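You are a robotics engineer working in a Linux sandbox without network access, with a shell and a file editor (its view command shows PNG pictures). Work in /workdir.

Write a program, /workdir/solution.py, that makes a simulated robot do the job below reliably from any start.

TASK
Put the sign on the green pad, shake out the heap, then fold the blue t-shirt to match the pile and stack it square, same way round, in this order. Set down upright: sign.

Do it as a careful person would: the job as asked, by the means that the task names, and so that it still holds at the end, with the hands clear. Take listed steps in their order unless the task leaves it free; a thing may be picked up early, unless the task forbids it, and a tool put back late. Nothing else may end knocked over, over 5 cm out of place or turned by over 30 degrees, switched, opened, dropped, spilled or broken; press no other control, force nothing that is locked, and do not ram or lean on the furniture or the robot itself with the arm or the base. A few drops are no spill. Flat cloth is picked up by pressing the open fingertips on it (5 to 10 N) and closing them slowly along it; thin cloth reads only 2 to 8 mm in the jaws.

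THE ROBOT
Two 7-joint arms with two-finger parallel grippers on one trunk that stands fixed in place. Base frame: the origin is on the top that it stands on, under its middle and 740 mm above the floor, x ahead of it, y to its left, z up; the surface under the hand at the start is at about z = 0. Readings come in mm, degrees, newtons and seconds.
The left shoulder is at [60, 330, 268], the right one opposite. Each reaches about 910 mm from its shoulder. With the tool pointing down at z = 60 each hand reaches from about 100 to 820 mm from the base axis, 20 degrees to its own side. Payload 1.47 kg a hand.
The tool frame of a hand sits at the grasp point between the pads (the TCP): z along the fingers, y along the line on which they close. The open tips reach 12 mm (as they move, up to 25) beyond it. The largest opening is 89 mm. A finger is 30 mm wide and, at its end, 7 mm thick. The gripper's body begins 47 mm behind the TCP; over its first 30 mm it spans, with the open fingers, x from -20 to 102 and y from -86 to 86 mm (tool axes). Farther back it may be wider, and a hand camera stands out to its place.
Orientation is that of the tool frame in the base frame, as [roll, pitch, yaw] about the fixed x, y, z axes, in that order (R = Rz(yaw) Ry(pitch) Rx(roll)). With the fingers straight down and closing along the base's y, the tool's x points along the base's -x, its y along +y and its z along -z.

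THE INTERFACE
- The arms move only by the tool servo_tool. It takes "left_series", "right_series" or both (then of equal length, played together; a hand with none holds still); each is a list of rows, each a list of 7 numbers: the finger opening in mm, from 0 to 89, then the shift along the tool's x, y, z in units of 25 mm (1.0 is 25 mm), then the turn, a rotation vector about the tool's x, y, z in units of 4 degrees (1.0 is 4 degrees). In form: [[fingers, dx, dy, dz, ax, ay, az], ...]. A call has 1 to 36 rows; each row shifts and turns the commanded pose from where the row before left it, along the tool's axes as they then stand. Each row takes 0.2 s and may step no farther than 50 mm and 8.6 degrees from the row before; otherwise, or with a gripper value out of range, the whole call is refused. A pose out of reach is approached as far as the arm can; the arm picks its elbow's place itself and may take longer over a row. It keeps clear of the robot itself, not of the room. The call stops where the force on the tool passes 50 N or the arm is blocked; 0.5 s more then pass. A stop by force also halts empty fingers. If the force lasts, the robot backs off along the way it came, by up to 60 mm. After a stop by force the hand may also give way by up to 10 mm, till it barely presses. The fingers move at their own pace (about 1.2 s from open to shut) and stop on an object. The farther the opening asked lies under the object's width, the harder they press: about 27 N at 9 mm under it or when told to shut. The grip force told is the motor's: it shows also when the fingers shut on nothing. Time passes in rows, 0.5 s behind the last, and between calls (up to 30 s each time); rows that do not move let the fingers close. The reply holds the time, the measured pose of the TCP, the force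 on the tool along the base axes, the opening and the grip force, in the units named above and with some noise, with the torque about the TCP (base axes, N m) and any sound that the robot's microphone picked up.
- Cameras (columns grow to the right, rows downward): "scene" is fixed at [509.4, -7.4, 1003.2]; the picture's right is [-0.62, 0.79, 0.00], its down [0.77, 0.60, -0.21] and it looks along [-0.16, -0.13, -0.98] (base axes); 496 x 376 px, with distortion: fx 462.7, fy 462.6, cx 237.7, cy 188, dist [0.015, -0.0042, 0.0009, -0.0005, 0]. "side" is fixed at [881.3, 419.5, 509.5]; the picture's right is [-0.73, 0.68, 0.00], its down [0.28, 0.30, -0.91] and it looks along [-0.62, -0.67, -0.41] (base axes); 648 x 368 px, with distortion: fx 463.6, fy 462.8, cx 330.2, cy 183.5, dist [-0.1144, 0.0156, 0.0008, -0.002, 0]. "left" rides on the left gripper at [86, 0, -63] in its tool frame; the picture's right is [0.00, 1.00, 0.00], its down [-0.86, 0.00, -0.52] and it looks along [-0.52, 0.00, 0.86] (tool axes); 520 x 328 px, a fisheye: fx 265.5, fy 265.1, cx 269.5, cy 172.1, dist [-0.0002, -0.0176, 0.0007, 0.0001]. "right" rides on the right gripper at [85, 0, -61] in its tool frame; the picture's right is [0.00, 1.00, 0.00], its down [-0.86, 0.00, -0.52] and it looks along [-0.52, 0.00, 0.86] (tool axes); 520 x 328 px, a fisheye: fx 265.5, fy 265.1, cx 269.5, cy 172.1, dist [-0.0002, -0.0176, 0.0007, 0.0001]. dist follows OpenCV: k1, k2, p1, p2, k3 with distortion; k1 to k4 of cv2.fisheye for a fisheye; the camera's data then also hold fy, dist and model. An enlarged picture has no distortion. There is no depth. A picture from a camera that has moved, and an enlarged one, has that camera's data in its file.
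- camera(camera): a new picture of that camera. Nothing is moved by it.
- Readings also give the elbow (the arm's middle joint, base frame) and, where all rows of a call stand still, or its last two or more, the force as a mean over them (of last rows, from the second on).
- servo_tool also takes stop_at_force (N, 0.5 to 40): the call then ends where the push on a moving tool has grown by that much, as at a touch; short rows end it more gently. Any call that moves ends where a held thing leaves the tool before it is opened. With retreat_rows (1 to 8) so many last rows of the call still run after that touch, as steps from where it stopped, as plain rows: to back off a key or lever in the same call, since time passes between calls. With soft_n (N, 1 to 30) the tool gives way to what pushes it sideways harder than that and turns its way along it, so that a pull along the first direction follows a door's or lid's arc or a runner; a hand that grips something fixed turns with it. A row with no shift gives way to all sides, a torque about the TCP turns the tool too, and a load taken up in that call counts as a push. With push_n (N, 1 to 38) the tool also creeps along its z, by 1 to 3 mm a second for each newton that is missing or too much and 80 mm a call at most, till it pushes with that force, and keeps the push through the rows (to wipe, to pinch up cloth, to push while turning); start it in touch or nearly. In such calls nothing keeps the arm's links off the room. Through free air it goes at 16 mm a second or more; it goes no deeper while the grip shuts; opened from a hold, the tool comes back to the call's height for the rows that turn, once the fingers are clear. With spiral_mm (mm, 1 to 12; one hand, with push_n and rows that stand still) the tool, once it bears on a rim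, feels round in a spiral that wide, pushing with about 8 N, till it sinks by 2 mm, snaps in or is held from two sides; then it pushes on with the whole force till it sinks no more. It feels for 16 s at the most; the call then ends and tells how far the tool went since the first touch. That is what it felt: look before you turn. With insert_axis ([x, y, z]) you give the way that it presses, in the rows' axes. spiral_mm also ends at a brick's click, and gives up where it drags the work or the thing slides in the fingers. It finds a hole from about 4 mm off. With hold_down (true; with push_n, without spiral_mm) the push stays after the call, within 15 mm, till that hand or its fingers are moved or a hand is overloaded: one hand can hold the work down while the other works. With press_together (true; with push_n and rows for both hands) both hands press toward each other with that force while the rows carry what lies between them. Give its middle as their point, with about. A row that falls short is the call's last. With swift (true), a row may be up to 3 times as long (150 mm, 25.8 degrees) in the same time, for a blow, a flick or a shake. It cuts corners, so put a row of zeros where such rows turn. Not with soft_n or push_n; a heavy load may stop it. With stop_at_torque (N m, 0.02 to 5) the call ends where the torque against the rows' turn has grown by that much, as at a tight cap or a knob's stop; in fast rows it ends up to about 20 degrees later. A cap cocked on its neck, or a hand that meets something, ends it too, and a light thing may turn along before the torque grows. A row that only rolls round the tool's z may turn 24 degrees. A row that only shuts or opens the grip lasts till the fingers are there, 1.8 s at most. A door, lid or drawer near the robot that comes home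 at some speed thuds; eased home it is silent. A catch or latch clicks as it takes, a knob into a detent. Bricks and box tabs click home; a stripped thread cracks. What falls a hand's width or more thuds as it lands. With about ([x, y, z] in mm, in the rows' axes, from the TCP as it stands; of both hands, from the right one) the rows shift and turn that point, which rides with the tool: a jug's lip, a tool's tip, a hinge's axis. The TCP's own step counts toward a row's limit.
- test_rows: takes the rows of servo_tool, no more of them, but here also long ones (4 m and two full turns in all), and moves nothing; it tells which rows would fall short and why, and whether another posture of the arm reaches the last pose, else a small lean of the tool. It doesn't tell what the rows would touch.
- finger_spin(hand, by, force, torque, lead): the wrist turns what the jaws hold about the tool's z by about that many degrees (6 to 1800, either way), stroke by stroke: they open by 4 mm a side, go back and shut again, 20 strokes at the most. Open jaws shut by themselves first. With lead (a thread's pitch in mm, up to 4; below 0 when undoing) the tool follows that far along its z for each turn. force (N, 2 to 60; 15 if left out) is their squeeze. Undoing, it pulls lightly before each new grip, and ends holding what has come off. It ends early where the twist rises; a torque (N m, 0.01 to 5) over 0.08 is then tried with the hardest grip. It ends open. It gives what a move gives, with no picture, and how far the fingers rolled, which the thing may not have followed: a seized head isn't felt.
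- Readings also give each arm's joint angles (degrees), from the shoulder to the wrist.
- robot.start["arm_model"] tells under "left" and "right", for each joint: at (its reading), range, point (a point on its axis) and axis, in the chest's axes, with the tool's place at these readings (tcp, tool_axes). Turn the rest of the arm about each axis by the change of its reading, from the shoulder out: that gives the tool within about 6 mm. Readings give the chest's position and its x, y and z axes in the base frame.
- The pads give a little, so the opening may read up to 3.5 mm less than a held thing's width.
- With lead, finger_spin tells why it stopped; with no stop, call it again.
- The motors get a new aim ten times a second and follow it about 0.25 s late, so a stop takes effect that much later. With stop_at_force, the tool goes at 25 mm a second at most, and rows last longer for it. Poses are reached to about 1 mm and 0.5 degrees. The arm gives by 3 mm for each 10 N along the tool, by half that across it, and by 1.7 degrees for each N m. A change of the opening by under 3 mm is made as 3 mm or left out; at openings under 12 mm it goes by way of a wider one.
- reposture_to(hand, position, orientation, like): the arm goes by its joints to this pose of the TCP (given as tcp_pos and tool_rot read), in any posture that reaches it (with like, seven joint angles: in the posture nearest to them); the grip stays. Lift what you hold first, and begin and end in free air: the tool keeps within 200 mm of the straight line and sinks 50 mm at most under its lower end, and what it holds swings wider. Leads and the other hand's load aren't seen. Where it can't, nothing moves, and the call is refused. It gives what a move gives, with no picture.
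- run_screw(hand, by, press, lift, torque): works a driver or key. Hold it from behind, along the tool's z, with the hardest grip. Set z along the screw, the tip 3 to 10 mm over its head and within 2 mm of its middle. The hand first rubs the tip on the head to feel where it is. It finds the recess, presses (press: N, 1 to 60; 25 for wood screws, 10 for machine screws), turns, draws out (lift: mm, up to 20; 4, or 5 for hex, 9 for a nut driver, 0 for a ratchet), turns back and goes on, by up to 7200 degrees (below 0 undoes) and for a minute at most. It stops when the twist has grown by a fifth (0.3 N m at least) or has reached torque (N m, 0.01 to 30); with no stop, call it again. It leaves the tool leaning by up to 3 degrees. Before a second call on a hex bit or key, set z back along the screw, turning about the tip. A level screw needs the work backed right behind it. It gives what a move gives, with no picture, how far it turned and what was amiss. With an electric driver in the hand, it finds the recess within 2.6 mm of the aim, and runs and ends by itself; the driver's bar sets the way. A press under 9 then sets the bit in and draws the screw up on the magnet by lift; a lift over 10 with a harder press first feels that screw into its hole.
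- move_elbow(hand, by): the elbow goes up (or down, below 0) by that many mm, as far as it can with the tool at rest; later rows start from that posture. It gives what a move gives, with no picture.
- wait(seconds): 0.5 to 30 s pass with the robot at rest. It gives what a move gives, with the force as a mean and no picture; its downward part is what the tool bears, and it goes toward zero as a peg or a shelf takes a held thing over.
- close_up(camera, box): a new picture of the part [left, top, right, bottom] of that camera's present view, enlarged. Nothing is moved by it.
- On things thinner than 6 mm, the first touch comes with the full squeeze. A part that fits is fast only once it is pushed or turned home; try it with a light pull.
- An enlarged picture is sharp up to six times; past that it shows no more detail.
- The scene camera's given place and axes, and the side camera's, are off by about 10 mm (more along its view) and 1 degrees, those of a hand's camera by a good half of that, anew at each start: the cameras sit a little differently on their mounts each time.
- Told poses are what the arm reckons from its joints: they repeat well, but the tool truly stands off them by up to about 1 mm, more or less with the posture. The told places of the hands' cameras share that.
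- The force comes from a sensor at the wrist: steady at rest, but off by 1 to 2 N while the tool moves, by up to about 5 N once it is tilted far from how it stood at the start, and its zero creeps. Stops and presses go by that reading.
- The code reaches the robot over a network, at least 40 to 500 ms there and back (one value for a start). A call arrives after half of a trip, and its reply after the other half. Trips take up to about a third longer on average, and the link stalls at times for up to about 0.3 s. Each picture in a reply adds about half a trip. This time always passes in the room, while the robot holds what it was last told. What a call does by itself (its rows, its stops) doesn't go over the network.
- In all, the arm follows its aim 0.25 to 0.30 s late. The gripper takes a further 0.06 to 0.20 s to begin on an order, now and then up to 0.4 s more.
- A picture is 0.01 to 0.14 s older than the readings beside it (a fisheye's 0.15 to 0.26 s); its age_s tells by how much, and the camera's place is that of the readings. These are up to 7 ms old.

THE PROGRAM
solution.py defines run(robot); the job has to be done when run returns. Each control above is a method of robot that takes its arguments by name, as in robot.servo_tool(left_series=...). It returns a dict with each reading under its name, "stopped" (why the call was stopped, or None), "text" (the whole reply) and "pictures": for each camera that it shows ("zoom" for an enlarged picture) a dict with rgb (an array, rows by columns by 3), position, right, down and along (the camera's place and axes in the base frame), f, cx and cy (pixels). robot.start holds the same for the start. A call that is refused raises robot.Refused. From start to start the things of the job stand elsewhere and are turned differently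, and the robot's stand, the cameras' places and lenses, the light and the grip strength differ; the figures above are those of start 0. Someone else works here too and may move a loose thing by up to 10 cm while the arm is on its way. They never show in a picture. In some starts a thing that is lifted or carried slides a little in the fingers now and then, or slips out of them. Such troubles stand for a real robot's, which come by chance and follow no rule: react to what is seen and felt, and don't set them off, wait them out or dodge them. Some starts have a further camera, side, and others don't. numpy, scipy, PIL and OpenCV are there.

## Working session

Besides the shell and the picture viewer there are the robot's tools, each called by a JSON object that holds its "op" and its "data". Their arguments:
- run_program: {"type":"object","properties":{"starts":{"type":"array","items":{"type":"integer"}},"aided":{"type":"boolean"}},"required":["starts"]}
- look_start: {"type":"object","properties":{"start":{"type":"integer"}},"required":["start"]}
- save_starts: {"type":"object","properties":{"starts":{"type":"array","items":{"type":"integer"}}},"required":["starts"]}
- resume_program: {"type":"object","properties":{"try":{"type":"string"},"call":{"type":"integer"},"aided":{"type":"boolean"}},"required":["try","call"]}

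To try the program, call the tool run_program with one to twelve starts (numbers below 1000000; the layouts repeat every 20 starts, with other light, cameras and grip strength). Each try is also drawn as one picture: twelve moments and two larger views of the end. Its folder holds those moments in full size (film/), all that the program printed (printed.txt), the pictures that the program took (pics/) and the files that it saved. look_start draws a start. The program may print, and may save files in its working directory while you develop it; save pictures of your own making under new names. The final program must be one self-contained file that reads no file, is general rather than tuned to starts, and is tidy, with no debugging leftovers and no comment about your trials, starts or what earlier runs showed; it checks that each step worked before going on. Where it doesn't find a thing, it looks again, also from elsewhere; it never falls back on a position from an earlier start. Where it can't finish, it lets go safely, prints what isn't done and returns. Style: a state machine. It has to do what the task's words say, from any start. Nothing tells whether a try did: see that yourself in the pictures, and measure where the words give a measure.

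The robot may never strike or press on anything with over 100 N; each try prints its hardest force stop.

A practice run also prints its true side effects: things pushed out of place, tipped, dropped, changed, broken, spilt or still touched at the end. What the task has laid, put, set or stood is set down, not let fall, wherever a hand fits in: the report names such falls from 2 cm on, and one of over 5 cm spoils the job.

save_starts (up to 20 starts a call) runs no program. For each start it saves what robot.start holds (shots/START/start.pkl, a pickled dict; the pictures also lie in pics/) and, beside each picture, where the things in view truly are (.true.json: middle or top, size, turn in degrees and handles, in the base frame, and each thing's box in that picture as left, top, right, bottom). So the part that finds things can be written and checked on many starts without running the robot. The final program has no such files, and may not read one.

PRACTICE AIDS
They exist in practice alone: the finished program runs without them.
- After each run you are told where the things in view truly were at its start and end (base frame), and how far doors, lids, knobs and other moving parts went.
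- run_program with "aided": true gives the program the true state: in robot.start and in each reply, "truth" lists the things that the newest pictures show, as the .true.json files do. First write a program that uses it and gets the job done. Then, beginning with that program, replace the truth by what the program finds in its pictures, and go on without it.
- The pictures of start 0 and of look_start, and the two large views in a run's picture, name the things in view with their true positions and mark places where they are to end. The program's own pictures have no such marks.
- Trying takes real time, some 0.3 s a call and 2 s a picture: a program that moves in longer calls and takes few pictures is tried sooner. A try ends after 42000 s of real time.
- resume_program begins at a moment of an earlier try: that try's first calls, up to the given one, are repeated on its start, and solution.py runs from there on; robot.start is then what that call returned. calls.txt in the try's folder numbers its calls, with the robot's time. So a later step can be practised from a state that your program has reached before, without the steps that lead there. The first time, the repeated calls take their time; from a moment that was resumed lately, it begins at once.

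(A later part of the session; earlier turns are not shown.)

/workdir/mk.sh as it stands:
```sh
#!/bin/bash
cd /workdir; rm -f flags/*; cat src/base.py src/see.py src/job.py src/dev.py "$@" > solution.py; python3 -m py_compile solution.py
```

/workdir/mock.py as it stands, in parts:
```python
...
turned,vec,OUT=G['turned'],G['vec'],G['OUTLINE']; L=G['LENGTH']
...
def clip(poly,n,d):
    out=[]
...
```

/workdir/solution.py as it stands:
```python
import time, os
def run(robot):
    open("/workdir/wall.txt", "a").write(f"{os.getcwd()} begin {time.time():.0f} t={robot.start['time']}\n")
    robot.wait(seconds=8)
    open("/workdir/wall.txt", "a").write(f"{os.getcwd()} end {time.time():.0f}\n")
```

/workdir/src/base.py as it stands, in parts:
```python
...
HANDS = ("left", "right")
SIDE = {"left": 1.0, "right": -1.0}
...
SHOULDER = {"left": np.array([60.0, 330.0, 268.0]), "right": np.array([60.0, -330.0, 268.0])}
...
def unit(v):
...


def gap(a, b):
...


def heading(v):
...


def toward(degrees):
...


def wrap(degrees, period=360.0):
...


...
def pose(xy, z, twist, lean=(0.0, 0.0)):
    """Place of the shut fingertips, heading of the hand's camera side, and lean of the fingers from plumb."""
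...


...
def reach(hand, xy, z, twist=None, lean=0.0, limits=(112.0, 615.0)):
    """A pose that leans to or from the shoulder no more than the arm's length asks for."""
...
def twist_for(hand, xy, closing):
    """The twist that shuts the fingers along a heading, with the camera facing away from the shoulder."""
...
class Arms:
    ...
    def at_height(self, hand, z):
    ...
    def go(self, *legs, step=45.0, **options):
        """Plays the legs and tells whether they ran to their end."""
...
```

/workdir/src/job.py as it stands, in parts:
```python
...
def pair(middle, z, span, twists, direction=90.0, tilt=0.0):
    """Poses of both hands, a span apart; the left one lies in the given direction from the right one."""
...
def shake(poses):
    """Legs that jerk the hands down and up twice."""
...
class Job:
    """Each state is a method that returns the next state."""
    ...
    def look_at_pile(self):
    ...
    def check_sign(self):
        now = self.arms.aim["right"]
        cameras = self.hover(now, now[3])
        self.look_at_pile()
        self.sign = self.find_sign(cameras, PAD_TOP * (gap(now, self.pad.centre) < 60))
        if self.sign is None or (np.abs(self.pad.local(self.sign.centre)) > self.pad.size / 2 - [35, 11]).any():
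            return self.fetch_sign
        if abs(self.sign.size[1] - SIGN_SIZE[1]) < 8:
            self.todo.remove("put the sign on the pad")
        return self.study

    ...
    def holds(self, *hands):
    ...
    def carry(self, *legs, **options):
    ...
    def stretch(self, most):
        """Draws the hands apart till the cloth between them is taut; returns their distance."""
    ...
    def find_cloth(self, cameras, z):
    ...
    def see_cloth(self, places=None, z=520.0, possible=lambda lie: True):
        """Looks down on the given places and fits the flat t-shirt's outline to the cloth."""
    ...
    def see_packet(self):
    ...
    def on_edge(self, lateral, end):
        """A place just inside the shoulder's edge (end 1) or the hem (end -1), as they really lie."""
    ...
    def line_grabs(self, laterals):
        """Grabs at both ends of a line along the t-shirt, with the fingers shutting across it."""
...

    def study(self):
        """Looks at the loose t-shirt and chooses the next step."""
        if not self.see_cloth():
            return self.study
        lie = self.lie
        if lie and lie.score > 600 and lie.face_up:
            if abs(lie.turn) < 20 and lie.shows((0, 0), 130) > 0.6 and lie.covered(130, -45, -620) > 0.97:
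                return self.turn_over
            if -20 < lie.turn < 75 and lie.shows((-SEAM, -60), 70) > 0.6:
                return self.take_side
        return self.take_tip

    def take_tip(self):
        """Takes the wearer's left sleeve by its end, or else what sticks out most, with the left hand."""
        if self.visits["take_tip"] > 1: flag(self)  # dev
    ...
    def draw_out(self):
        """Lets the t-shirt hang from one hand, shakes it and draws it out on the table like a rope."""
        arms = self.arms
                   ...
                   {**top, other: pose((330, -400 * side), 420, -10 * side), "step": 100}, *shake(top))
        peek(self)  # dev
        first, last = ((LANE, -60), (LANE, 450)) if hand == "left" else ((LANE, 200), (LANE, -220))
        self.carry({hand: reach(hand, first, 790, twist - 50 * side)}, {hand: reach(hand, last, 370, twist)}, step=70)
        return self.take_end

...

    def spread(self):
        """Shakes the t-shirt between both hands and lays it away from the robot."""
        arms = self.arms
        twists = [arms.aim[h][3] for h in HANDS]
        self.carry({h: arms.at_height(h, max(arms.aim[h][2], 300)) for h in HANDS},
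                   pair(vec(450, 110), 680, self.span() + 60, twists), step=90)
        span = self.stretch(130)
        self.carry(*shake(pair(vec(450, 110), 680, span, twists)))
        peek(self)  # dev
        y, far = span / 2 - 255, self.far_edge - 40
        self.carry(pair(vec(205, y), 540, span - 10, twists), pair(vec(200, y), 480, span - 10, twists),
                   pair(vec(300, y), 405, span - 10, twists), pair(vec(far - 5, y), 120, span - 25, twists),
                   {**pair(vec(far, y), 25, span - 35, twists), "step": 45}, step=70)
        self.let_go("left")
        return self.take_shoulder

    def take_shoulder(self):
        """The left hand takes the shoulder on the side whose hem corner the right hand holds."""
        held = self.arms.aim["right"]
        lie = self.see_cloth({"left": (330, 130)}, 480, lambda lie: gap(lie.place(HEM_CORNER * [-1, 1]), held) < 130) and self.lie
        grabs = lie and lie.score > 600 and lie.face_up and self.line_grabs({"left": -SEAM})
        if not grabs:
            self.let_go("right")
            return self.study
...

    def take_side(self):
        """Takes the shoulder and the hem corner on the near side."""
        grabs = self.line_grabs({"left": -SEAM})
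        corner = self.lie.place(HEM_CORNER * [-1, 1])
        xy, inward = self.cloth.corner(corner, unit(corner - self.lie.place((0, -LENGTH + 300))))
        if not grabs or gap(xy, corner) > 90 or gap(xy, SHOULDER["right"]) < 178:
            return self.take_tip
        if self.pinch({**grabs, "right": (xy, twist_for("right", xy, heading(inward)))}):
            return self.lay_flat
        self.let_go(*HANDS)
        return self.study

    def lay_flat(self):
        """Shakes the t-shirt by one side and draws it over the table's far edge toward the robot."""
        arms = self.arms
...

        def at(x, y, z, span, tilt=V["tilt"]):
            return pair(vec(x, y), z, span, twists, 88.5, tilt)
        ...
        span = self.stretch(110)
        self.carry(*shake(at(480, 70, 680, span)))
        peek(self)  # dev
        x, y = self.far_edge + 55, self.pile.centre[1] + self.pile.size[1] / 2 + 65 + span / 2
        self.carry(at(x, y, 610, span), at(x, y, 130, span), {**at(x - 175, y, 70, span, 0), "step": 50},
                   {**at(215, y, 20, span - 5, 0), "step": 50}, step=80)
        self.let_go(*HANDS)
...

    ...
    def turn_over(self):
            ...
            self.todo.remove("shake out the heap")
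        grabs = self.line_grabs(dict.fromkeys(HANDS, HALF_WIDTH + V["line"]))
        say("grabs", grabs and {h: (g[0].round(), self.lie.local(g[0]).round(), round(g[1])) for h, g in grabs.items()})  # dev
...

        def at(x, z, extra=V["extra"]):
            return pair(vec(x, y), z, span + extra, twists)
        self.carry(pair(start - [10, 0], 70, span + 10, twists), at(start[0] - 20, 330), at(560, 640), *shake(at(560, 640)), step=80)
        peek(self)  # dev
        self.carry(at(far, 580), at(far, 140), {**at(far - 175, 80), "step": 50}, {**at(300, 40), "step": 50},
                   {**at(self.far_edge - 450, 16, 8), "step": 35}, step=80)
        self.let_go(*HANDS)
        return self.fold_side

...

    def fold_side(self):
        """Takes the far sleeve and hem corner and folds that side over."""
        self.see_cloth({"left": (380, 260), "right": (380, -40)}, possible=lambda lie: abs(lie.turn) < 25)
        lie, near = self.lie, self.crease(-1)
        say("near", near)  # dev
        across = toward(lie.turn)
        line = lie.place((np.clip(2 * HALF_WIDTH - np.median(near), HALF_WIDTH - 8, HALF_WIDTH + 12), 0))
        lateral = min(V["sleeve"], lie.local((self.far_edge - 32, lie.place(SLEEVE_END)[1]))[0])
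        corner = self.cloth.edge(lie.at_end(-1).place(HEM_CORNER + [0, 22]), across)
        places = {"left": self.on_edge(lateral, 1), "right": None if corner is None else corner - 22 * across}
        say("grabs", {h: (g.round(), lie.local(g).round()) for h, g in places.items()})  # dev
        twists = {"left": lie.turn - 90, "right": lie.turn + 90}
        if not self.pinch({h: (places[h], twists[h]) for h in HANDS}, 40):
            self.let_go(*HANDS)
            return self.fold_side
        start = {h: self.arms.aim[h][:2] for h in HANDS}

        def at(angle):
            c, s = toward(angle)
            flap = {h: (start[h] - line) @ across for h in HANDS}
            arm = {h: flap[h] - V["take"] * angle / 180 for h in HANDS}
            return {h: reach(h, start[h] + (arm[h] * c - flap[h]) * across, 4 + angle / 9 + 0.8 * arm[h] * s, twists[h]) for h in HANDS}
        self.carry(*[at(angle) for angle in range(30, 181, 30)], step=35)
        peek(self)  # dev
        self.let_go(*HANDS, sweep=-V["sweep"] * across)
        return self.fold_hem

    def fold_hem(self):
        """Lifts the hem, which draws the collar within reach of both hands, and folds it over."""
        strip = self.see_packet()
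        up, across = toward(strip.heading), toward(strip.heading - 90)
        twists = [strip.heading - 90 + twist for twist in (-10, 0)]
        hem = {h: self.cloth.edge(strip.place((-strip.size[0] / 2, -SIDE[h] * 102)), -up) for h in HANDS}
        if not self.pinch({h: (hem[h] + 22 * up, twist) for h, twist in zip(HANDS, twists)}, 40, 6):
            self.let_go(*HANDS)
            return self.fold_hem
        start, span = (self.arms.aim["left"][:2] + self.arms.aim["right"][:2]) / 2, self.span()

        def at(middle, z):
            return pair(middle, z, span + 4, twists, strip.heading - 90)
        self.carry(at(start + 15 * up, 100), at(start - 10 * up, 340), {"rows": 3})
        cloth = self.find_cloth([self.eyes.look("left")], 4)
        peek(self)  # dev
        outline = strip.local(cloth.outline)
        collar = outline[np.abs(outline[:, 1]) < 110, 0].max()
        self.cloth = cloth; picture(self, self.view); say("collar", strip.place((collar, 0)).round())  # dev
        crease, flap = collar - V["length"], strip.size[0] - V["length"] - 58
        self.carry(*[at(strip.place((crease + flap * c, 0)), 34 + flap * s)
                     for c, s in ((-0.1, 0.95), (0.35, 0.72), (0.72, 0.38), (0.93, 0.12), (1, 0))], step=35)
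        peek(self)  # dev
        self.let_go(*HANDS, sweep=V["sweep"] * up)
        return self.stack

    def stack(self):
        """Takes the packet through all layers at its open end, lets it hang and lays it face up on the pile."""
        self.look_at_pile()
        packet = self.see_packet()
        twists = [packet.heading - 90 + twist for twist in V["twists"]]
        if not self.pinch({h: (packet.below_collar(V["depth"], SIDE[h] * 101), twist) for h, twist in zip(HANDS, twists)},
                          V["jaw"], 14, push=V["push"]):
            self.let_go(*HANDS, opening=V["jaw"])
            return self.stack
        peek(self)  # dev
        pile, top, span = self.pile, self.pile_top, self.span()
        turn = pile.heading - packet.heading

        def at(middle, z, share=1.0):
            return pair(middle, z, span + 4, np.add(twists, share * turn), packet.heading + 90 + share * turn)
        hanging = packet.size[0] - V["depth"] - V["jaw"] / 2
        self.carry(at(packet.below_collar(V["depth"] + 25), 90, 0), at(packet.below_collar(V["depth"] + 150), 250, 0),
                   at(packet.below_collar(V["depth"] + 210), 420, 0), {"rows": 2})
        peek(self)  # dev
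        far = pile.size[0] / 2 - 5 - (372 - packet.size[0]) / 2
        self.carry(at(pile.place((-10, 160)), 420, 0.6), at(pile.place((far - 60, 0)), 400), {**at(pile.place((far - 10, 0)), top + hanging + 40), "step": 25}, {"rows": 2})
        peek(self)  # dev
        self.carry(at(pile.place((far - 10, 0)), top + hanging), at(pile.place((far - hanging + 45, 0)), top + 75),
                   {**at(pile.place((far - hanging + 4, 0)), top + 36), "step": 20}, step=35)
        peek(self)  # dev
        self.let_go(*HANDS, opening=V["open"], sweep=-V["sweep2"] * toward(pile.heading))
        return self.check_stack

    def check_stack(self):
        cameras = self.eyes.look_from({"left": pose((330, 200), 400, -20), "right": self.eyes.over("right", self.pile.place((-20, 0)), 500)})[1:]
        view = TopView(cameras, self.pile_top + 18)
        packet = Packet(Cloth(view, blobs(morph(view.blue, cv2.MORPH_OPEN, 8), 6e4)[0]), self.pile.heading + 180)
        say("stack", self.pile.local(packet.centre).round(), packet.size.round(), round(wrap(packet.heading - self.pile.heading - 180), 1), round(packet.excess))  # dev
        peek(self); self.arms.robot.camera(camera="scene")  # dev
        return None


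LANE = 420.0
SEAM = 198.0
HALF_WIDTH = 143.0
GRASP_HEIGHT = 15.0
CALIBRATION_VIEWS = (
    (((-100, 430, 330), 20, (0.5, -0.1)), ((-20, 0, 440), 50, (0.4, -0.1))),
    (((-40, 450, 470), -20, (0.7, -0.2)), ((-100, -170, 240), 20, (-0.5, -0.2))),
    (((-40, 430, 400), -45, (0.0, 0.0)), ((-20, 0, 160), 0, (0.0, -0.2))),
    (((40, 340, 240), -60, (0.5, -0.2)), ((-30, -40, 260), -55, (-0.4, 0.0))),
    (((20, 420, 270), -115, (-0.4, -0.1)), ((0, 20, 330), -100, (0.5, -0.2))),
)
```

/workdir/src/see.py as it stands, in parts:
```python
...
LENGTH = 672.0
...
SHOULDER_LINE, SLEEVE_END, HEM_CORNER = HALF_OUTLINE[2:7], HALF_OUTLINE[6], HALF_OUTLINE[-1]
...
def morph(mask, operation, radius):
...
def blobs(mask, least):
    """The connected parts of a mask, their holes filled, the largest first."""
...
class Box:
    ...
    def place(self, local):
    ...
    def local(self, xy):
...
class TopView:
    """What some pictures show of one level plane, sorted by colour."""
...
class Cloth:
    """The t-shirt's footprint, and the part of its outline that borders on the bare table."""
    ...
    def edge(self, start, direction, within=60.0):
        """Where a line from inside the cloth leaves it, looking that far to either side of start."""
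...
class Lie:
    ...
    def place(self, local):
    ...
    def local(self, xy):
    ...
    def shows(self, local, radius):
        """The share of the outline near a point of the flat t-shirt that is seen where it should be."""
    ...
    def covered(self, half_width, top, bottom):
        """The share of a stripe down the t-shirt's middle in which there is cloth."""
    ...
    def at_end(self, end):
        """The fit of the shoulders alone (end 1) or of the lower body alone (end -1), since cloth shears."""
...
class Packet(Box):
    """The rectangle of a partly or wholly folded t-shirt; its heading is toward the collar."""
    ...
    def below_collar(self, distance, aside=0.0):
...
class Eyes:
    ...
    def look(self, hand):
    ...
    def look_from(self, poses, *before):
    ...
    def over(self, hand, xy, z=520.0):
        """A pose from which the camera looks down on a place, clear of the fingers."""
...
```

```bash
cd /workdir && cp src/job.py src/job_012.txt && python3 - <<'E'
import re
s=open('src/job.py').read()
def sub(a,b,n=1):
    global s
    assert s.count(a)>=1,a
    s=s.replace(a,b) if n==0 else s.replace(a,b,n)
def method(name,new):
    global s
    m=re.search(r'    def %s\(.*?(?=\n    def |\n    # [A-Z]|\n\n\n[A-Z])'%name,s,re.S); assert m,name
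    s=s[:m.start()]+new.strip('\n')+'\n'+s[m.end():]
sub('''        if self.sign is None or (np.abs(self.pad.local(self.sign.centre)) > self.pad.size / 2 - [35, 11]).any():''',
    '''        if self.sign is None or (np.abs(self.pad.local(self.sign.centre)) > self.pad.size / 2 - [48, 11]).any():''')
method('pinch','''
    def pinch(self, grabs, jaw=50.0, surface=0.0, clear=100.0, push=6, lean=(0.0, 0.0), closing=(1, 1, 0.5, 0)):
        """Presses the open fingertips on the cloth and shuts them along it; a grab is a place and a twist."""
        arms = self.arms
        low = {h: reach(h, xy, surface + 4, twist, limits=(100, 635)) + [0, 0, 0, 0, *lean] for h, (xy, twist) in grabs.items()}
        high = {h: reach(h, p, surface + clear, p[3]) for h, p in low.items()}
        arms.go({**high, "grip": dict.fromkeys(low, jaw), "step": 100}, {"rows": 1}, {**low, "step": 40})
        if any(gap(arms.aim[h], p) > 10 or arms.aim[h][2] > p[2] + 40 for h, p in low.items()):
            return False
        if not arms.go(*[{"grip": dict.fromkeys(low, jaw * share)} for share in closing], push_n=push):
            arms.go({"grip": dict.fromkeys(low, 0)})
        return self.holds(*low)
''')
method('let_go','''
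    def let_go(self, *hands, opening=36, sweep=None):
        """Opens and rises; a sweep, which is a change of pose, first lays the pinched-up edge flat."""
        arms = self.arms
        legs = [] if sweep is None else [{**{h: arms.aim[h] + sweep * share for h in hands}, "step": 22}
                                         for share in ([0.1, 0.1, 1, 0, 0.3, 0.3], 1)]
        ends = legs[-1] if legs else arms.aim
        arms.go({"grip": dict.fromkeys(hands, opening), "rows": 3}, *legs,
                {h: reach(h, ends[h], ends[h][2] + 90, ends[h][3]) for h in hands})
''')
method('study','''
    def study(self):
        """Looks at the loose t-shirt and chooses the next step."""
        if not self.see_cloth():
            return self.study
        lie = self.lie
        if lie and lie.score > 600:
            flat = abs(lie.turn) < 20 and lie.shows((0, 0), 130) > 0.6 and lie.covered(130, -45, -620) > 0.97
            if flat and lie.face_up:
                return self.turn_over
            if flat or -20 < lie.turn < 75 and lie.face_up and lie.shows((-SEAM, -60), 70) > 0.6:
                return self.take_side
        return self.take_tip
''')
sub('''        first, last = ((LANE, -60), (LANE, 450)) if hand == "left" else ((LANE, 200), (LANE, -220))
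        self.carry({hand: reach(hand, first, 790, twist - 50 * side)}, {hand: reach(hand, last, 370, twist)}, step=70)
''','''        first, last = (-180, 460) if hand == "left" else (300, -220)
        self.carry({hand: reach(hand, (LANE, first), 800, twist - 50 * side)},
                   {hand: reach(hand, (LANE, first + 50 * side), 690, twist - 50 * side)},
                   {hand: reach(hand, (LANE, last), 350, twist)}, step=80)
''')
sub('''        peek(self)  # dev
        first, last''','''        first, last''')
method('spread','''
    def spread(self):
        """Shakes the t-shirt between both hands, first aslant so that no sleeve stays draped over it,
        and lays it away from the robot."""
        arms = self.arms
        twists, span = [arms.aim[h][3] for h in HANDS], self.span() + 50
        aslant = pair(vec(430, 110), 650, span, twists, tilt=60)
        aslant["left"][4:] += 45 * toward(-80)
        self.carry({h: arms.at_height(h, max(arms.aim[h][2], 250)) for h in HANDS}, aslant,
                   *shake({"right": aslant["right"]}), pair(vec(450, 110), 680, span + 10, twists), step=110)
        span = self.stretch(170)
        if span < 690 and self.visits["spread"] % 2:
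            flag(self)  # dev
            self.let_go("right")
            return self.draw_out
        y, far = span / 2 - 255, self.far_edge - 40
        self.carry(*shake(pair(vec(450, 110), 680, span, twists)),
                   pair(vec(205, y), 540, span - 10, twists), pair(vec(200, y), 480, span - 10, twists),
                   pair(vec(300, y), 405, span - 10, twists), pair(vec(far - 5, y), 120, span - 25, twists),
                   {**pair(vec(far, y), 25, span - 35, twists), "step": 45}, step=70)
        self.let_go("left")
        return self.take_shoulder
''')
sub('''held) < 130) and self.lie
        grabs = lie and lie.score > 600 and lie.face_up and self.line_grabs({"left": -SEAM})''','''held) < 220) and self.lie
        grabs = lie and lie.score > 600 and lie.shows((-SEAM, -60), 70) > 0.6 and self.line_grabs({"left": -SEAM})''')
method('take_side','''
    def take_side(self):
        """Takes the shoulder and the hem corner on the wearer's right."""
        side = -1 if self.lie.face_up else 1
        grabs = self.line_grabs({"left": side * SEAM})
        corner = self.lie.place(HEM_CORNER * [side, 1])
        xy, inward = self.cloth.corner(corner, unit(corner - self.lie.place((0, -LENGTH + 300))))
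        if not grabs or gap(xy, corner) > 90 or gap(xy, SHOULDER["right"]) < 178:
            return self.take_tip
        if self.pinch({**grabs, "right": (xy, twist_for("right", xy, heading(inward)))}):
            return self.lay_flat
        self.let_go(*HANDS)
        return self.study
''')
sub('''        self.carry(*shake(at(480, 70, 680, span)))
        peek(self)  # dev
''','')
sub('''        self.carry(at(x, y, 610, span), at(x, y, 130, span), {**at(x - 175, y, 70, span, 0), "step": 50},
                   {**at(215, y, 20, span - 5, 0), "step": 50}, step=80)''','''        self.carry(*shake(at(480, 70, 680, span)), at(x, y, 610, span), at(x, y, 130, span),
                   {**at(x - 175, y, 70, span, 0), "step": 50}, {**at(215, y, 20, span - 5, 0), "step": 50}, step=80)''')
sub('tilt=V["tilt"]','tilt=7'); sub('V["line"]','5'); sub('V["extra"]','25')
sub('''*shake(at(560, 640)), step=80)
        peek(self)  # dev
        self.carry(at(far, 580)''','''*shake(at(560, 640)),
                   at(far, 580)''')
method('crease','''
    def near_crease(self):
        """The folded edge that faces the robot: its distance from the t-shirt's middle at the shoulder and at the hem."""
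        lie = self.lie
        edges = [self.cloth.edge(lie.place((-HALF_WIDTH, y)), -toward(lie.turn)) for y in np.linspace(-90, -630, 13)]
        edges = np.array([lie.local(edge) for edge in edges if edge is not None])
        say("near", edges[:, 0].round().tolist())  # dev
        return np.polyval(np.polyfit(edges[:, 1], -edges[:, 0], 1), [-60, -LENGTH]) if len(edges) > 10 else None
''')
method('fold_side','''
    def fold_side(self):
        """Takes the far sleeve and hem corner and folds that side over."""
        self.see_cloth({"left": (380, 260), "right": (380, -40)}, possible=lambda lie: abs(lie.turn) < 25)
        lie, near = self.lie, self.near_crease()
        far = V["width"] - near
        far[0] = np.clip(far[0], HALF_WIDTH - 10, HALF_WIDTH + 12)
        ends = lie.place(np.column_stack([far, [-60, -LENGTH]]))
        turn = heading(ends[0] - ends[1]) - 90
        across = toward(turn)
        lateral = min(310, lie.local((self.far_edge - 32, lie.place(SLEEVE_END)[1]))[0])
        corner = self.cloth.edge(lie.at_end(-1).place(HEM_CORNER + [0, 22]), across)
        places = {"left": self.on_edge(lateral, 1), "right": None if corner is None else corner - V["inset"] * across}
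        say("grabs", {h: (g.round(), lie.local(g).round()) for h, g in places.items()}, near.round(), far.round())  # dev
        twists = {"left": turn - 90, "right": turn + 90}
        if not self.pinch({h: (places[h], twists[h]) for h in HANDS}, 40):
            self.let_go(*HANDS)
            return self.fold_side
        start = {h: self.arms.aim[h][:2] for h in HANDS}
        gathered, height = dict(zip(HANDS, V["take"])), dict(zip(HANDS, (17, 11)))

        def at(h, angle):
            c, s = toward(angle)
            flap = (start[h] - ends[0]) @ across
            arm = flap - gathered[h] * angle / 180
            return reach(h, start[h] + (arm * c - flap) * across, height[h] * (angle / 180) + 4 + 0.8 * arm * s, twists[h])
        self.carry(*[{h: at(h, angle) for h in HANDS} for angle in range(30, 181, 30)], step=35)
        self.let_go(*HANDS, sweep=vec(*(-V["sweep0"] * across), -6, 0, 0, 0))
        return self.fold_hem
''')
method('fold_hem','''
    def fold_hem(self):
        """Lifts the hem, which draws the collar within reach of both hands, and folds it over."""
        strip = self.see_packet()
        up = toward(strip.heading)
        twists = [strip.heading - 90 + twist for twist in (-10, 0)]
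        hem = {h: self.cloth.edge(strip.place((-strip.size[0] / 2, -SIDE[h] * 105)), -up) for h in HANDS}
        if not self.pinch({h: (hem[h] + V["hem"] * up, twist) for h, twist in zip(HANDS, twists)}, 40, 4):
            self.let_go(*HANDS)
            return self.fold_hem
        start, span = (self.arms.aim["left"][:2] + self.arms.aim["right"][:2]) / 2, self.span()

        def at(middle, z):
            return pair(middle, z, span + 4, twists, strip.heading - 90)
        self.carry(at(start + 15 * up, 100), at(start - 10 * up, 340), {"rows": 3})
        cloth = self.find_cloth([self.eyes.look("left")], 4)
        outline = strip.local(cloth.outline)
        collar = outline[np.abs(outline[:, 1]) < 110, 0].max()
        self.cloth = cloth; picture(self, self.view); say("collar", strip.place((collar, 0)).round())  # dev
        crease, flap = collar - V["length"], strip.size[0] - V["length"] - 38 - V["hem"]
        self.carry(*[at(strip.place((crease + flap * c, 0)), 26 + flap * s)
                     for c, s in ((-0.1, 0.95), (0.35, 0.72), (0.72, 0.38), (0.93, 0.12), (1, 0))], step=35)
        self.let_go(*HANDS, sweep=vec(*(V["sweep1"] * up), V["h1"] - 26, 0, 0, 0))
        return self.stack
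''')
method('stack','''
    def stack(self):
        """Takes the packet through all layers at its open end, lets it hang and lays it face up on the pile."""
        packet = self.see_packet()
        self.look_at_pile()
        up, jaw = toward(packet.heading), V["jaw"]
        twists = [packet.heading - 90 + twist for twist in (0, 10)]
        aside = packet.size[1] / 2 - V["aside"]
        edges = {h: self.cloth.edge(packet.below_collar(25, SIDE[h] * aside), up) for h in HANDS}
        say("edges", [packet.local(e).round() for e in edges.values()])  # dev
        if not self.pinch({h: (edges[h] - (jaw / 2 - 3) * up, twist) for h, twist in zip(HANDS, twists)},
                          jaw, 6, push=8, lean=-V["lean"] * up, closing=(1, 1, 1, 0.66, 0.66, 0.33, 0.33, 0)):
            self.let_go(*HANDS, opening=jaw)
            return self.stack
        peek(self)  # dev
        pile, top, span = self.pile, self.pile_top + 9, self.span()
        turn = pile.heading - packet.heading
        depth = packet.size[0] / 2 - np.mean([packet.local(edge)[0] for edge in edges.values()]) + jaw - 3
        hanging = packet.size[0] - depth

        def at(middle, z, share=1.0):
            return pair(middle, z, span + 4, np.add(twists, share * turn), packet.heading + 90 + share * turn)
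        self.carry(at(packet.below_collar(depth - 10), 90, 0), at(packet.below_collar(depth + 110), 250, 0),
                   at(packet.below_collar(depth + 170), 400, 0), {"rows": 2})
        peek(self)  # dev
        far = pile.size[0] / 2 - 2 - (372 - packet.size[0]) / 2
        self.carry(at(pile.place((-10, 160)), 410, 0.6), at(pile.place((far - 60, 0)), 390),
                   {**at(pile.place((far - 10, 0)), top + hanging + 35), "step": 25}, {"rows": 2})
        peek(self)  # dev
        self.carry(at(pile.place((far - 10, 0)), top + hanging - 5), at(pile.place((far - hanging + 45, 0)), top + 70),
                   {**at(pile.place((far - hanging + 4, 0)), top + 20), "step": 20}, step=35)
        peek(self)  # dev
        back = -toward(pile.heading)
        self.let_go(*HANDS, opening=V["open"], sweep=vec(*(V["sweep2"] * back), V["h2"] - 20, 0, *(15 * back)) if V["sweep2"] else None)
        return self.check_stack
''')
method('check_stack','''
    def check_stack(self):
        cameras = self.eyes.look_from({"left": pose((330, 200), 400, -20), "right": self.eyes.over("right", self.pile.place((-20, 0)), 500)})[1:]
        view = TopView(cameras, self.pile_top + 18)
        packet = Packet(Cloth(view, blobs(morph(view.blue, cv2.MORPH_OPEN, 8), 6e4)[0]), self.pile.heading + 180)
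        say("stack", self.pile.local(packet.centre).round(), packet.size.round(), round(wrap(packet.heading - self.pile.heading - 180), 1), round(packet.excess))  # dev
        peek(self)  # dev
        return self.brush if self.visits["check_stack"] == 1 else None

    def brush(self):
        """Strokes the shoulders flat."""
        pile, top = self.pile, self.pile_top + 9

        def at(along, z, lean=0.0):
            poses = pair(pile.place((along, 0)), z, 220, (pile.heading - 90, pile.heading - 80), pile.heading + 90)
            return {h: p - [0, 0, 0, 0, *(lean * toward(pile.heading))] for h, p in poses.items()}
        self.arms.go({**at(-20, top + 110), "grip": dict.fromkeys(HANDS, 14), "step": 100}, {"rows": 1}, at(-40, top + V["h3"]),
                     {**at(-175, top + V["h3"], 15), "step": 20}, at(-175, top + 110))
        return self.check_stack
''')
open('src/job.py','w').write(s)
E
cat > e6.py <<'E'
V = dict(width=284, inset=20, take=(62, 20), sweep0=55, hem=18, sweep1=60, h1=14, length=356, jaw=72, aside=20, lean=3, open=40, sweep2=100, h2=10, h3=8)
V.update({4: dict(),
          8: dict(length=352, jaw=62, lean=0, sweep2=90, h2=16, h3=10, h1=18, take=(62, 12)),
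          12: dict(jaw=84, open=56, sweep2=105, h2=8, h3=4, h1=10, hem=12, inset=12),
          7: dict(length=352, jaw=66, open=50, sweep2=0, h3=10, hem=12, inset=12, take=(55, 12)),
          16: dict(length=360, jaw=78, lean=0, open=30, h2=5, h3=5, h1=10, sweep1=75, sweep0=70),
          11: dict(length=348, jaw=56, sweep2=80, h3=6, hem=12, aside=26, take=(70, 26))}.get(START, {}))
@guarded
def run(robot):
    robot = Rec(robot, 11000)
    job = Job(robot); say(V)
    drive(job, job.survey)
E
./mk.sh e6.py && python3 mock.py 4 && grep -E "reach|==|Error|stack|packet|grabs|edges" /tmp/m/start4/log.txt | cut -c1-220
```

```text
mock end t 205 true fix {'left': [-0.29, -0.08, 0.75, 2.64, -6.57, -0.02], 'right': [-0.28, 0.07, -0.72, 0.97, 0.94, 6.3]}
== survey 1
== fetch_sign 1
== place_sign 1
== check_sign 1
== study 1
== take_tip 1
== draw_out 1
== take_end 1
== spread 1
== take_shoulder 1
== lay_flat 1
== study 2
== turn_over 1
grabs {'left': (array([568., 378.]), array([148., -65.]), -88), 'right': (array([ 590., -213.]), array([ 150., -657.]), 92)}
== fold_side 1
grabs {'left': (array([622., 293.]), array([ 292., -144.])), 'right': (array([ 544., -213.]), array([ 214., -650.]))} [143. 143.] [141. 141.]
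== fold_hem 1
packet [337. 101.] [668. 284.] 90.8 2
== stack 1
packet [333.  43.] [356. 284.] 90.7 2
edges [array([151., 122.]), array([ 152., -122.])]
== check_stack 1
stack [ 3. -2.] [372. 287.] 0.4 4
== brush 1
== check_stack 2
stack [ 3. -2.] [372. 287.] 0.4 4
```

```bash
cd /workdir; ls; ls runs | tail -30; wc -l src/*.py; cat mk.sh; cat e6.py; cat e7.py
```

```text
__pycache__
e1.py
e2.py
e3.py
e4.py
e5.py
e6.py
e7.py
flags
load.txt
mk.sh
mock.py
mont.py
pics
runs
shots
solution.py
src
start0
t1.py
t2.py
tools.py
v
wall.txt
008_start10
008_start17
008_start2
008_start3
009_start0
009_start1
009_start2
009_start3
009_start4
009_start7
010_start0
010_start1
010_start10
010_start2
010_start3
010_start5
011_start0
011_start1
011_start2
011_start3
011_start4
011_start5
012_start0
012_start1
012_start11
012_start15
012_start2
012_start6
013_start0
014_start15
  192 src/base.py
   83 src/dev.py
  505 src/job.py
  345 src/see.py
 1125 total
#!/bin/bash
cd /workdir; rm -f flags/*; cat src/base.py src/see.py src/job.py src/dev.py "$@" > solution.py; python3 -m py_compile solution.py
V = dict(width=284, inset=20, take=(62, 20), sweep0=55, hem=18, sweep1=60, h1=14, length=356, jaw=72, aside=20, lean=3, open=40, sweep2=100, h2=10, h3=8)
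V.update({4: dict(),
          8: dict(length=352, jaw=62, lean=0, sweep2=90, h2=16, h3=10, h1=18, take=(62, 12)),
          12: dict(jaw=84, open=56, sweep2=105, h2=8, h3=4, h1=10, hem=12, inset=12),
          7: dict(length=352, jaw=66, open=50, sweep2=0, h3=10, hem=12, inset=12, take=(55, 12)),
          16: dict(length=360, jaw=78, lean=0, open=30, h2=5, h3=5, h1=10, sweep1=75, sweep0=70),
          11: dict(length=348, jaw=56, sweep2=80, h3=6, hem=12, aside=26, take=(70, 26))}.get(START, {}))
@guarded
def run(robot):
    robot = Rec(robot, 11000)
    job = Job(robot); say(V)
    drive(job, job.survey)
V = {}
@guarded
def run(robot):
    robot = Rec(robot, 900)
    job = Job(robot); a = job.arms
    def study(): pass
    job.study = study
    drive(job, job.survey, ("study",))
    dl, dr = [(0, 0), (-10, -10), (0, -10), (10, -10), (20, -170), (-10, 0)][START % 6]
    for n, legs, o in pickle.load(open("/workdir/v/legs.pkl", "rb")):
        if n < 63 or "push_n" in o: continue
        out = []
        for leg in legs:
            leg = {k: (v.copy() if k in HANDS else v) for k, v in leg.items()}
            hs = [h for h in HANDS if h in leg]
            near = any(gap(leg[h], (380, 30)) < 215 for h in hs) or 90 <= n <= 92 or 98 <= n <= 101
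            for h in hs:
                leg[h][2] = max(leg[h][2], 175 if near else 18)
                if 98 <= n <= 107: leg[h][3] += dl if h == "left" else dr
            out.append(leg)
        a.go(*out, **o); say("      n", n, {h: out[-1][h].round().tolist() for h in HANDS if h in out[-1]}, [a.last[h + "_joint angles"] for h in HANDS])
        if n in (98, 103, 105): peek(job)
```

```bash
cd /workdir; cat src/base.py
```

```text
"""Puts the sign on its pad, shakes out the heaped t-shirt, folds it like the pile and stacks it there."""
import math

import cv2
import numpy as np
from scipy import ndimage, optimize, signal, spatial
from scipy.spatial.transform import Rotation

# The robot. Lengths are in mm and angles in degrees, in the base frame.
HANDS = ("left", "right")
SIDE = {"left": 1.0, "right": -1.0}
OTHER = {"left": "right", "right": "left"}
SHOULDER = {"left": np.array([60.0, 330.0, 268.0]), "right": np.array([60.0, -330.0, 268.0])}
DOWN = np.diag([-1.0, 1.0, -1.0])
OPEN = 89.0
TIP = 25.0
WRIST = (272.0, 76.0)


def vec(*values):
    return np.array(values, float)


def unit(v):
    v = np.asarray(v, float)
    return v / max(np.linalg.norm(v), 1e-9)


def gap(a, b):
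    return math.hypot(a[0] - b[0], a[1] - b[1])


def heading(v):
    return math.degrees(math.atan2(v[1], v[0]))


def toward(degrees):
    return vec(math.cos(math.radians(degrees)), math.sin(math.radians(degrees)))


def wrap(degrees, period=360.0):
    return (degrees + period / 2) % period - period / 2


def turned(points, degrees):
    c, s = toward(degrees)
    return np.asarray(points, float) @ np.array([[c, s], [-s, c]])


def pose(xy, z, twist, lean=(0.0, 0.0)):
    """Place of the shut fingertips, heading of the hand's camera side, and lean of the fingers from plumb."""
    return vec(xy[0], xy[1], z, twist, lean[0], lean[1])


def tool_axes(p):
    swing = Rotation.from_rotvec([p[5], -p[4], 0], degrees=True)
    return (swing * Rotation.from_euler("z", p[3] - 180, degrees=True)).as_matrix() @ DOWN


def radial(hand, xy):
    return heading(np.asarray(xy[:2]) - SHOULDER[hand][:2])


def wrist_reach(hand, xy, z, lean):
    c, s = toward(lean)
    return math.hypot(max(gap(xy, SHOULDER[hand]) - WRIST[0] * s - WRIST[1] * c, 0),
                      z + WRIST[0] * c - WRIST[1] * s - SHOULDER[hand][2])


def reach(hand, xy, z, twist=None, lean=0.0, limits=(112.0, 615.0)):
    """A pose that leans to or from the shoulder no more than the arm's length asks for."""
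    out = radial(hand, xy)
    leans = sorted(lean + np.arange(-30.0, 121.0 - lean, 2.0), key=lambda a: abs(a - lean))
    lengths = np.array([wrist_reach(hand, xy, z, a) for a in leans])
    lean = leans[np.argmin(np.abs(lengths - np.clip(lengths, *limits)))]
    return pose(xy, z, out if twist is None else twist, toward(out) * lean)


def twist_for(hand, xy, closing):
    """The twist that shuts the fingers along a heading, with the camera facing away from the shoulder."""
    out = radial(hand, xy)
    return out + wrap(closing + 90 - out, 180)


class Arms:
    """Turns paths of poses into rows and remembers where each hand was sent."""

    def __init__(self, robot):
        self.robot = robot
        self.last = robot.start
        self.grip = {h: OPEN for h in HANDS}
        self.aim = {}
        for h in HANDS:
            twist = radial(h, robot.start[h + "_tcp_pos"]) + SIDE[h] * robot.start[h + "_joint angles"][6]
            self.aim[h] = self.measured(h, twist)

    def axes(self, hand):
        return Rotation.from_euler("xyz", self.last[hand + "_tool_rot"], degrees=True).as_matrix()

    def measured(self, hand, twist):
        r = self.axes(hand)
        lean = unit(r[:2, 2]) * math.degrees(math.acos(np.clip(-r[2, 2], -1, 1)))
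        x = Rotation.from_rotvec([-lean[1], lean[0], 0], degrees=True).apply(r[:, 0])
        tip = np.array(self.last[hand + "_tcp_pos"]) + TIP * r[:, 2]
        return pose(tip, tip[2], twist + wrap(heading(x) - twist), lean)

    def width(self, hand):
        return self.last[hand + "_gripper_width"]

    def at_height(self, hand, z):
        return reach(hand, self.aim[hand], z, self.aim[hand][3])

    def tracks(self, legs, step):
        """A leg is {hand: pose, "grip": {hand: opening}, "step": mm a row, "rows": least number of rows}."""
        hands = [h for h in HANDS if any(h in leg or h in leg.get("grip", ()) for leg in legs)]
        now = {h: np.append(self.aim[h], self.grip[h]) for h in hands}
        out = {h: [] for h in hands}
        for leg in legs:
            goal = {h: np.append(leg.get(h, now[h][:6]), leg.get("grip", {}).get(h, now[h][6])) for h in hands}
            pace, n = leg.get("step", step), leg.get("rows", 1)
            for h in hands:
                goal[h][2] = max(goal[h][2], 0.0)
                way = [tool_axes(now[h] + (goal[h] - now[h]) * k / 8) for k in range(9)]
                spin = 8 * max(Rotation.from_matrix(r.T @ s).magnitude() for r, s in zip(way, way[1:]))
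                n = max(n, math.ceil(np.linalg.norm(goal[h][:3] - now[h][:3]) / pace),
                        math.ceil(math.degrees(spin) / (8.0 if pace <= 45 else min(pace / 4, 23.0))))
            for h in hands:
                out[h] += [np.append((now[h] + (goal[h] - now[h]) * k / n)[:6], goal[h][6]) for k in range(1, n + 1)]
            now = goal
        return out

    def rows(self, hand, track):
        out, r = [], tool_axes(self.aim[hand])
        p = self.aim[hand][:3] - TIP * r[:, 2]
        for row in track:
            s = tool_axes(row)
            q = row[:3] - TIP * s[:, 2]
            out.append([float(row[6]), *(r.T @ (q - p) / 25).tolist(),
                        *(Rotation.from_matrix(r.T @ s).as_rotvec(degrees=True) / 4).tolist()])
            p, r = q, s
        return out

    def go(self, *legs, step=45.0, **options):
        """Plays the legs and tells whether they ran to their end."""
        if max(leg.get("step", step) for leg in legs) > 45:
            options["swift"] = True
        tracks = self.tracks(legs, step)
        for k in range(0, len(next(iter(tracks.values()))), 36):
            part = {h: t[k:k + 36] for h, t in tracks.items()}
            self.last = self.robot.servo_tool(**{h + "_series": self.rows(h, t) for h, t in part.items()}, **options)
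            plain = not self.last["stopped"] and "push_n" not in options and "out of reach" not in self.last["text"]
            for h, t in part.items():
                real = self.measured(h, t[-1][3])
                miss = np.abs(real - t[-1][:6])
                self.aim[h] = t[-1][:6] if plain and miss[:3].max() < 6 and miss[3:].max() < 2 else real
                self.grip[h] = t[-1][6]
            log(self, "go", list(part))  # dev
            if self.last["stopped"]:
                return False
        return True


class Camera:
    """A picture and its lens; fix is a small turn (degrees) and shift of the camera along its own axes."""

    def __init__(self, picture, fix=np.zeros(6)):
        self.picture = picture
        self.rgb = np.asarray(picture["rgb"])
        axes = np.array([picture["right"], picture["down"], picture["along"]], float)
        self.pos = np.array(picture["position"], float) + fix[3:] @ axes
        self.axes = Rotation.from_rotvec(fix[:3], degrees=True).as_matrix() @ axes
        self.f = vec(picture["f"], picture.get("fy", picture["f"]))
        self.c = vec(picture["cx"], picture["cy"])
        self.dist = np.array(picture.get("dist", np.zeros(5)), float)
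        self.fisheye = picture.get("model") == "fisheye"

    def project(self, points):
        q = (np.asarray(points, float) - self.pos) @ self.axes.T
        k = self.dist
        if self.fisheye:
            r = np.hypot(q[..., 0], q[..., 1]) + 1e-9
            t = np.minimum(np.arctan2(r, q[..., 2]), 1.6)
            s = t * np.polyval([k[3], k[2], k[1], k[0], 1], t * t) / r
            x, y = q[..., 0] * s, q[..., 1] * s
        else:
            u, v = (q[..., i] / np.maximum(q[..., 2], 1e-3) for i in (0, 1))
            r2 = np.minimum(u * u + v * v, 1.6)
            g = np.polyval([k[4], k[1], k[0], 1], r2)
            x = u * g + 2 * k[2] * u * v + k[3] * (r2 + 2 * u * u)
            y = v * g + k[2] * (r2 + 2 * v * v) + 2 * k[3] * u * v
        return np.stack([x, y], -1) * self.f + self.c
```

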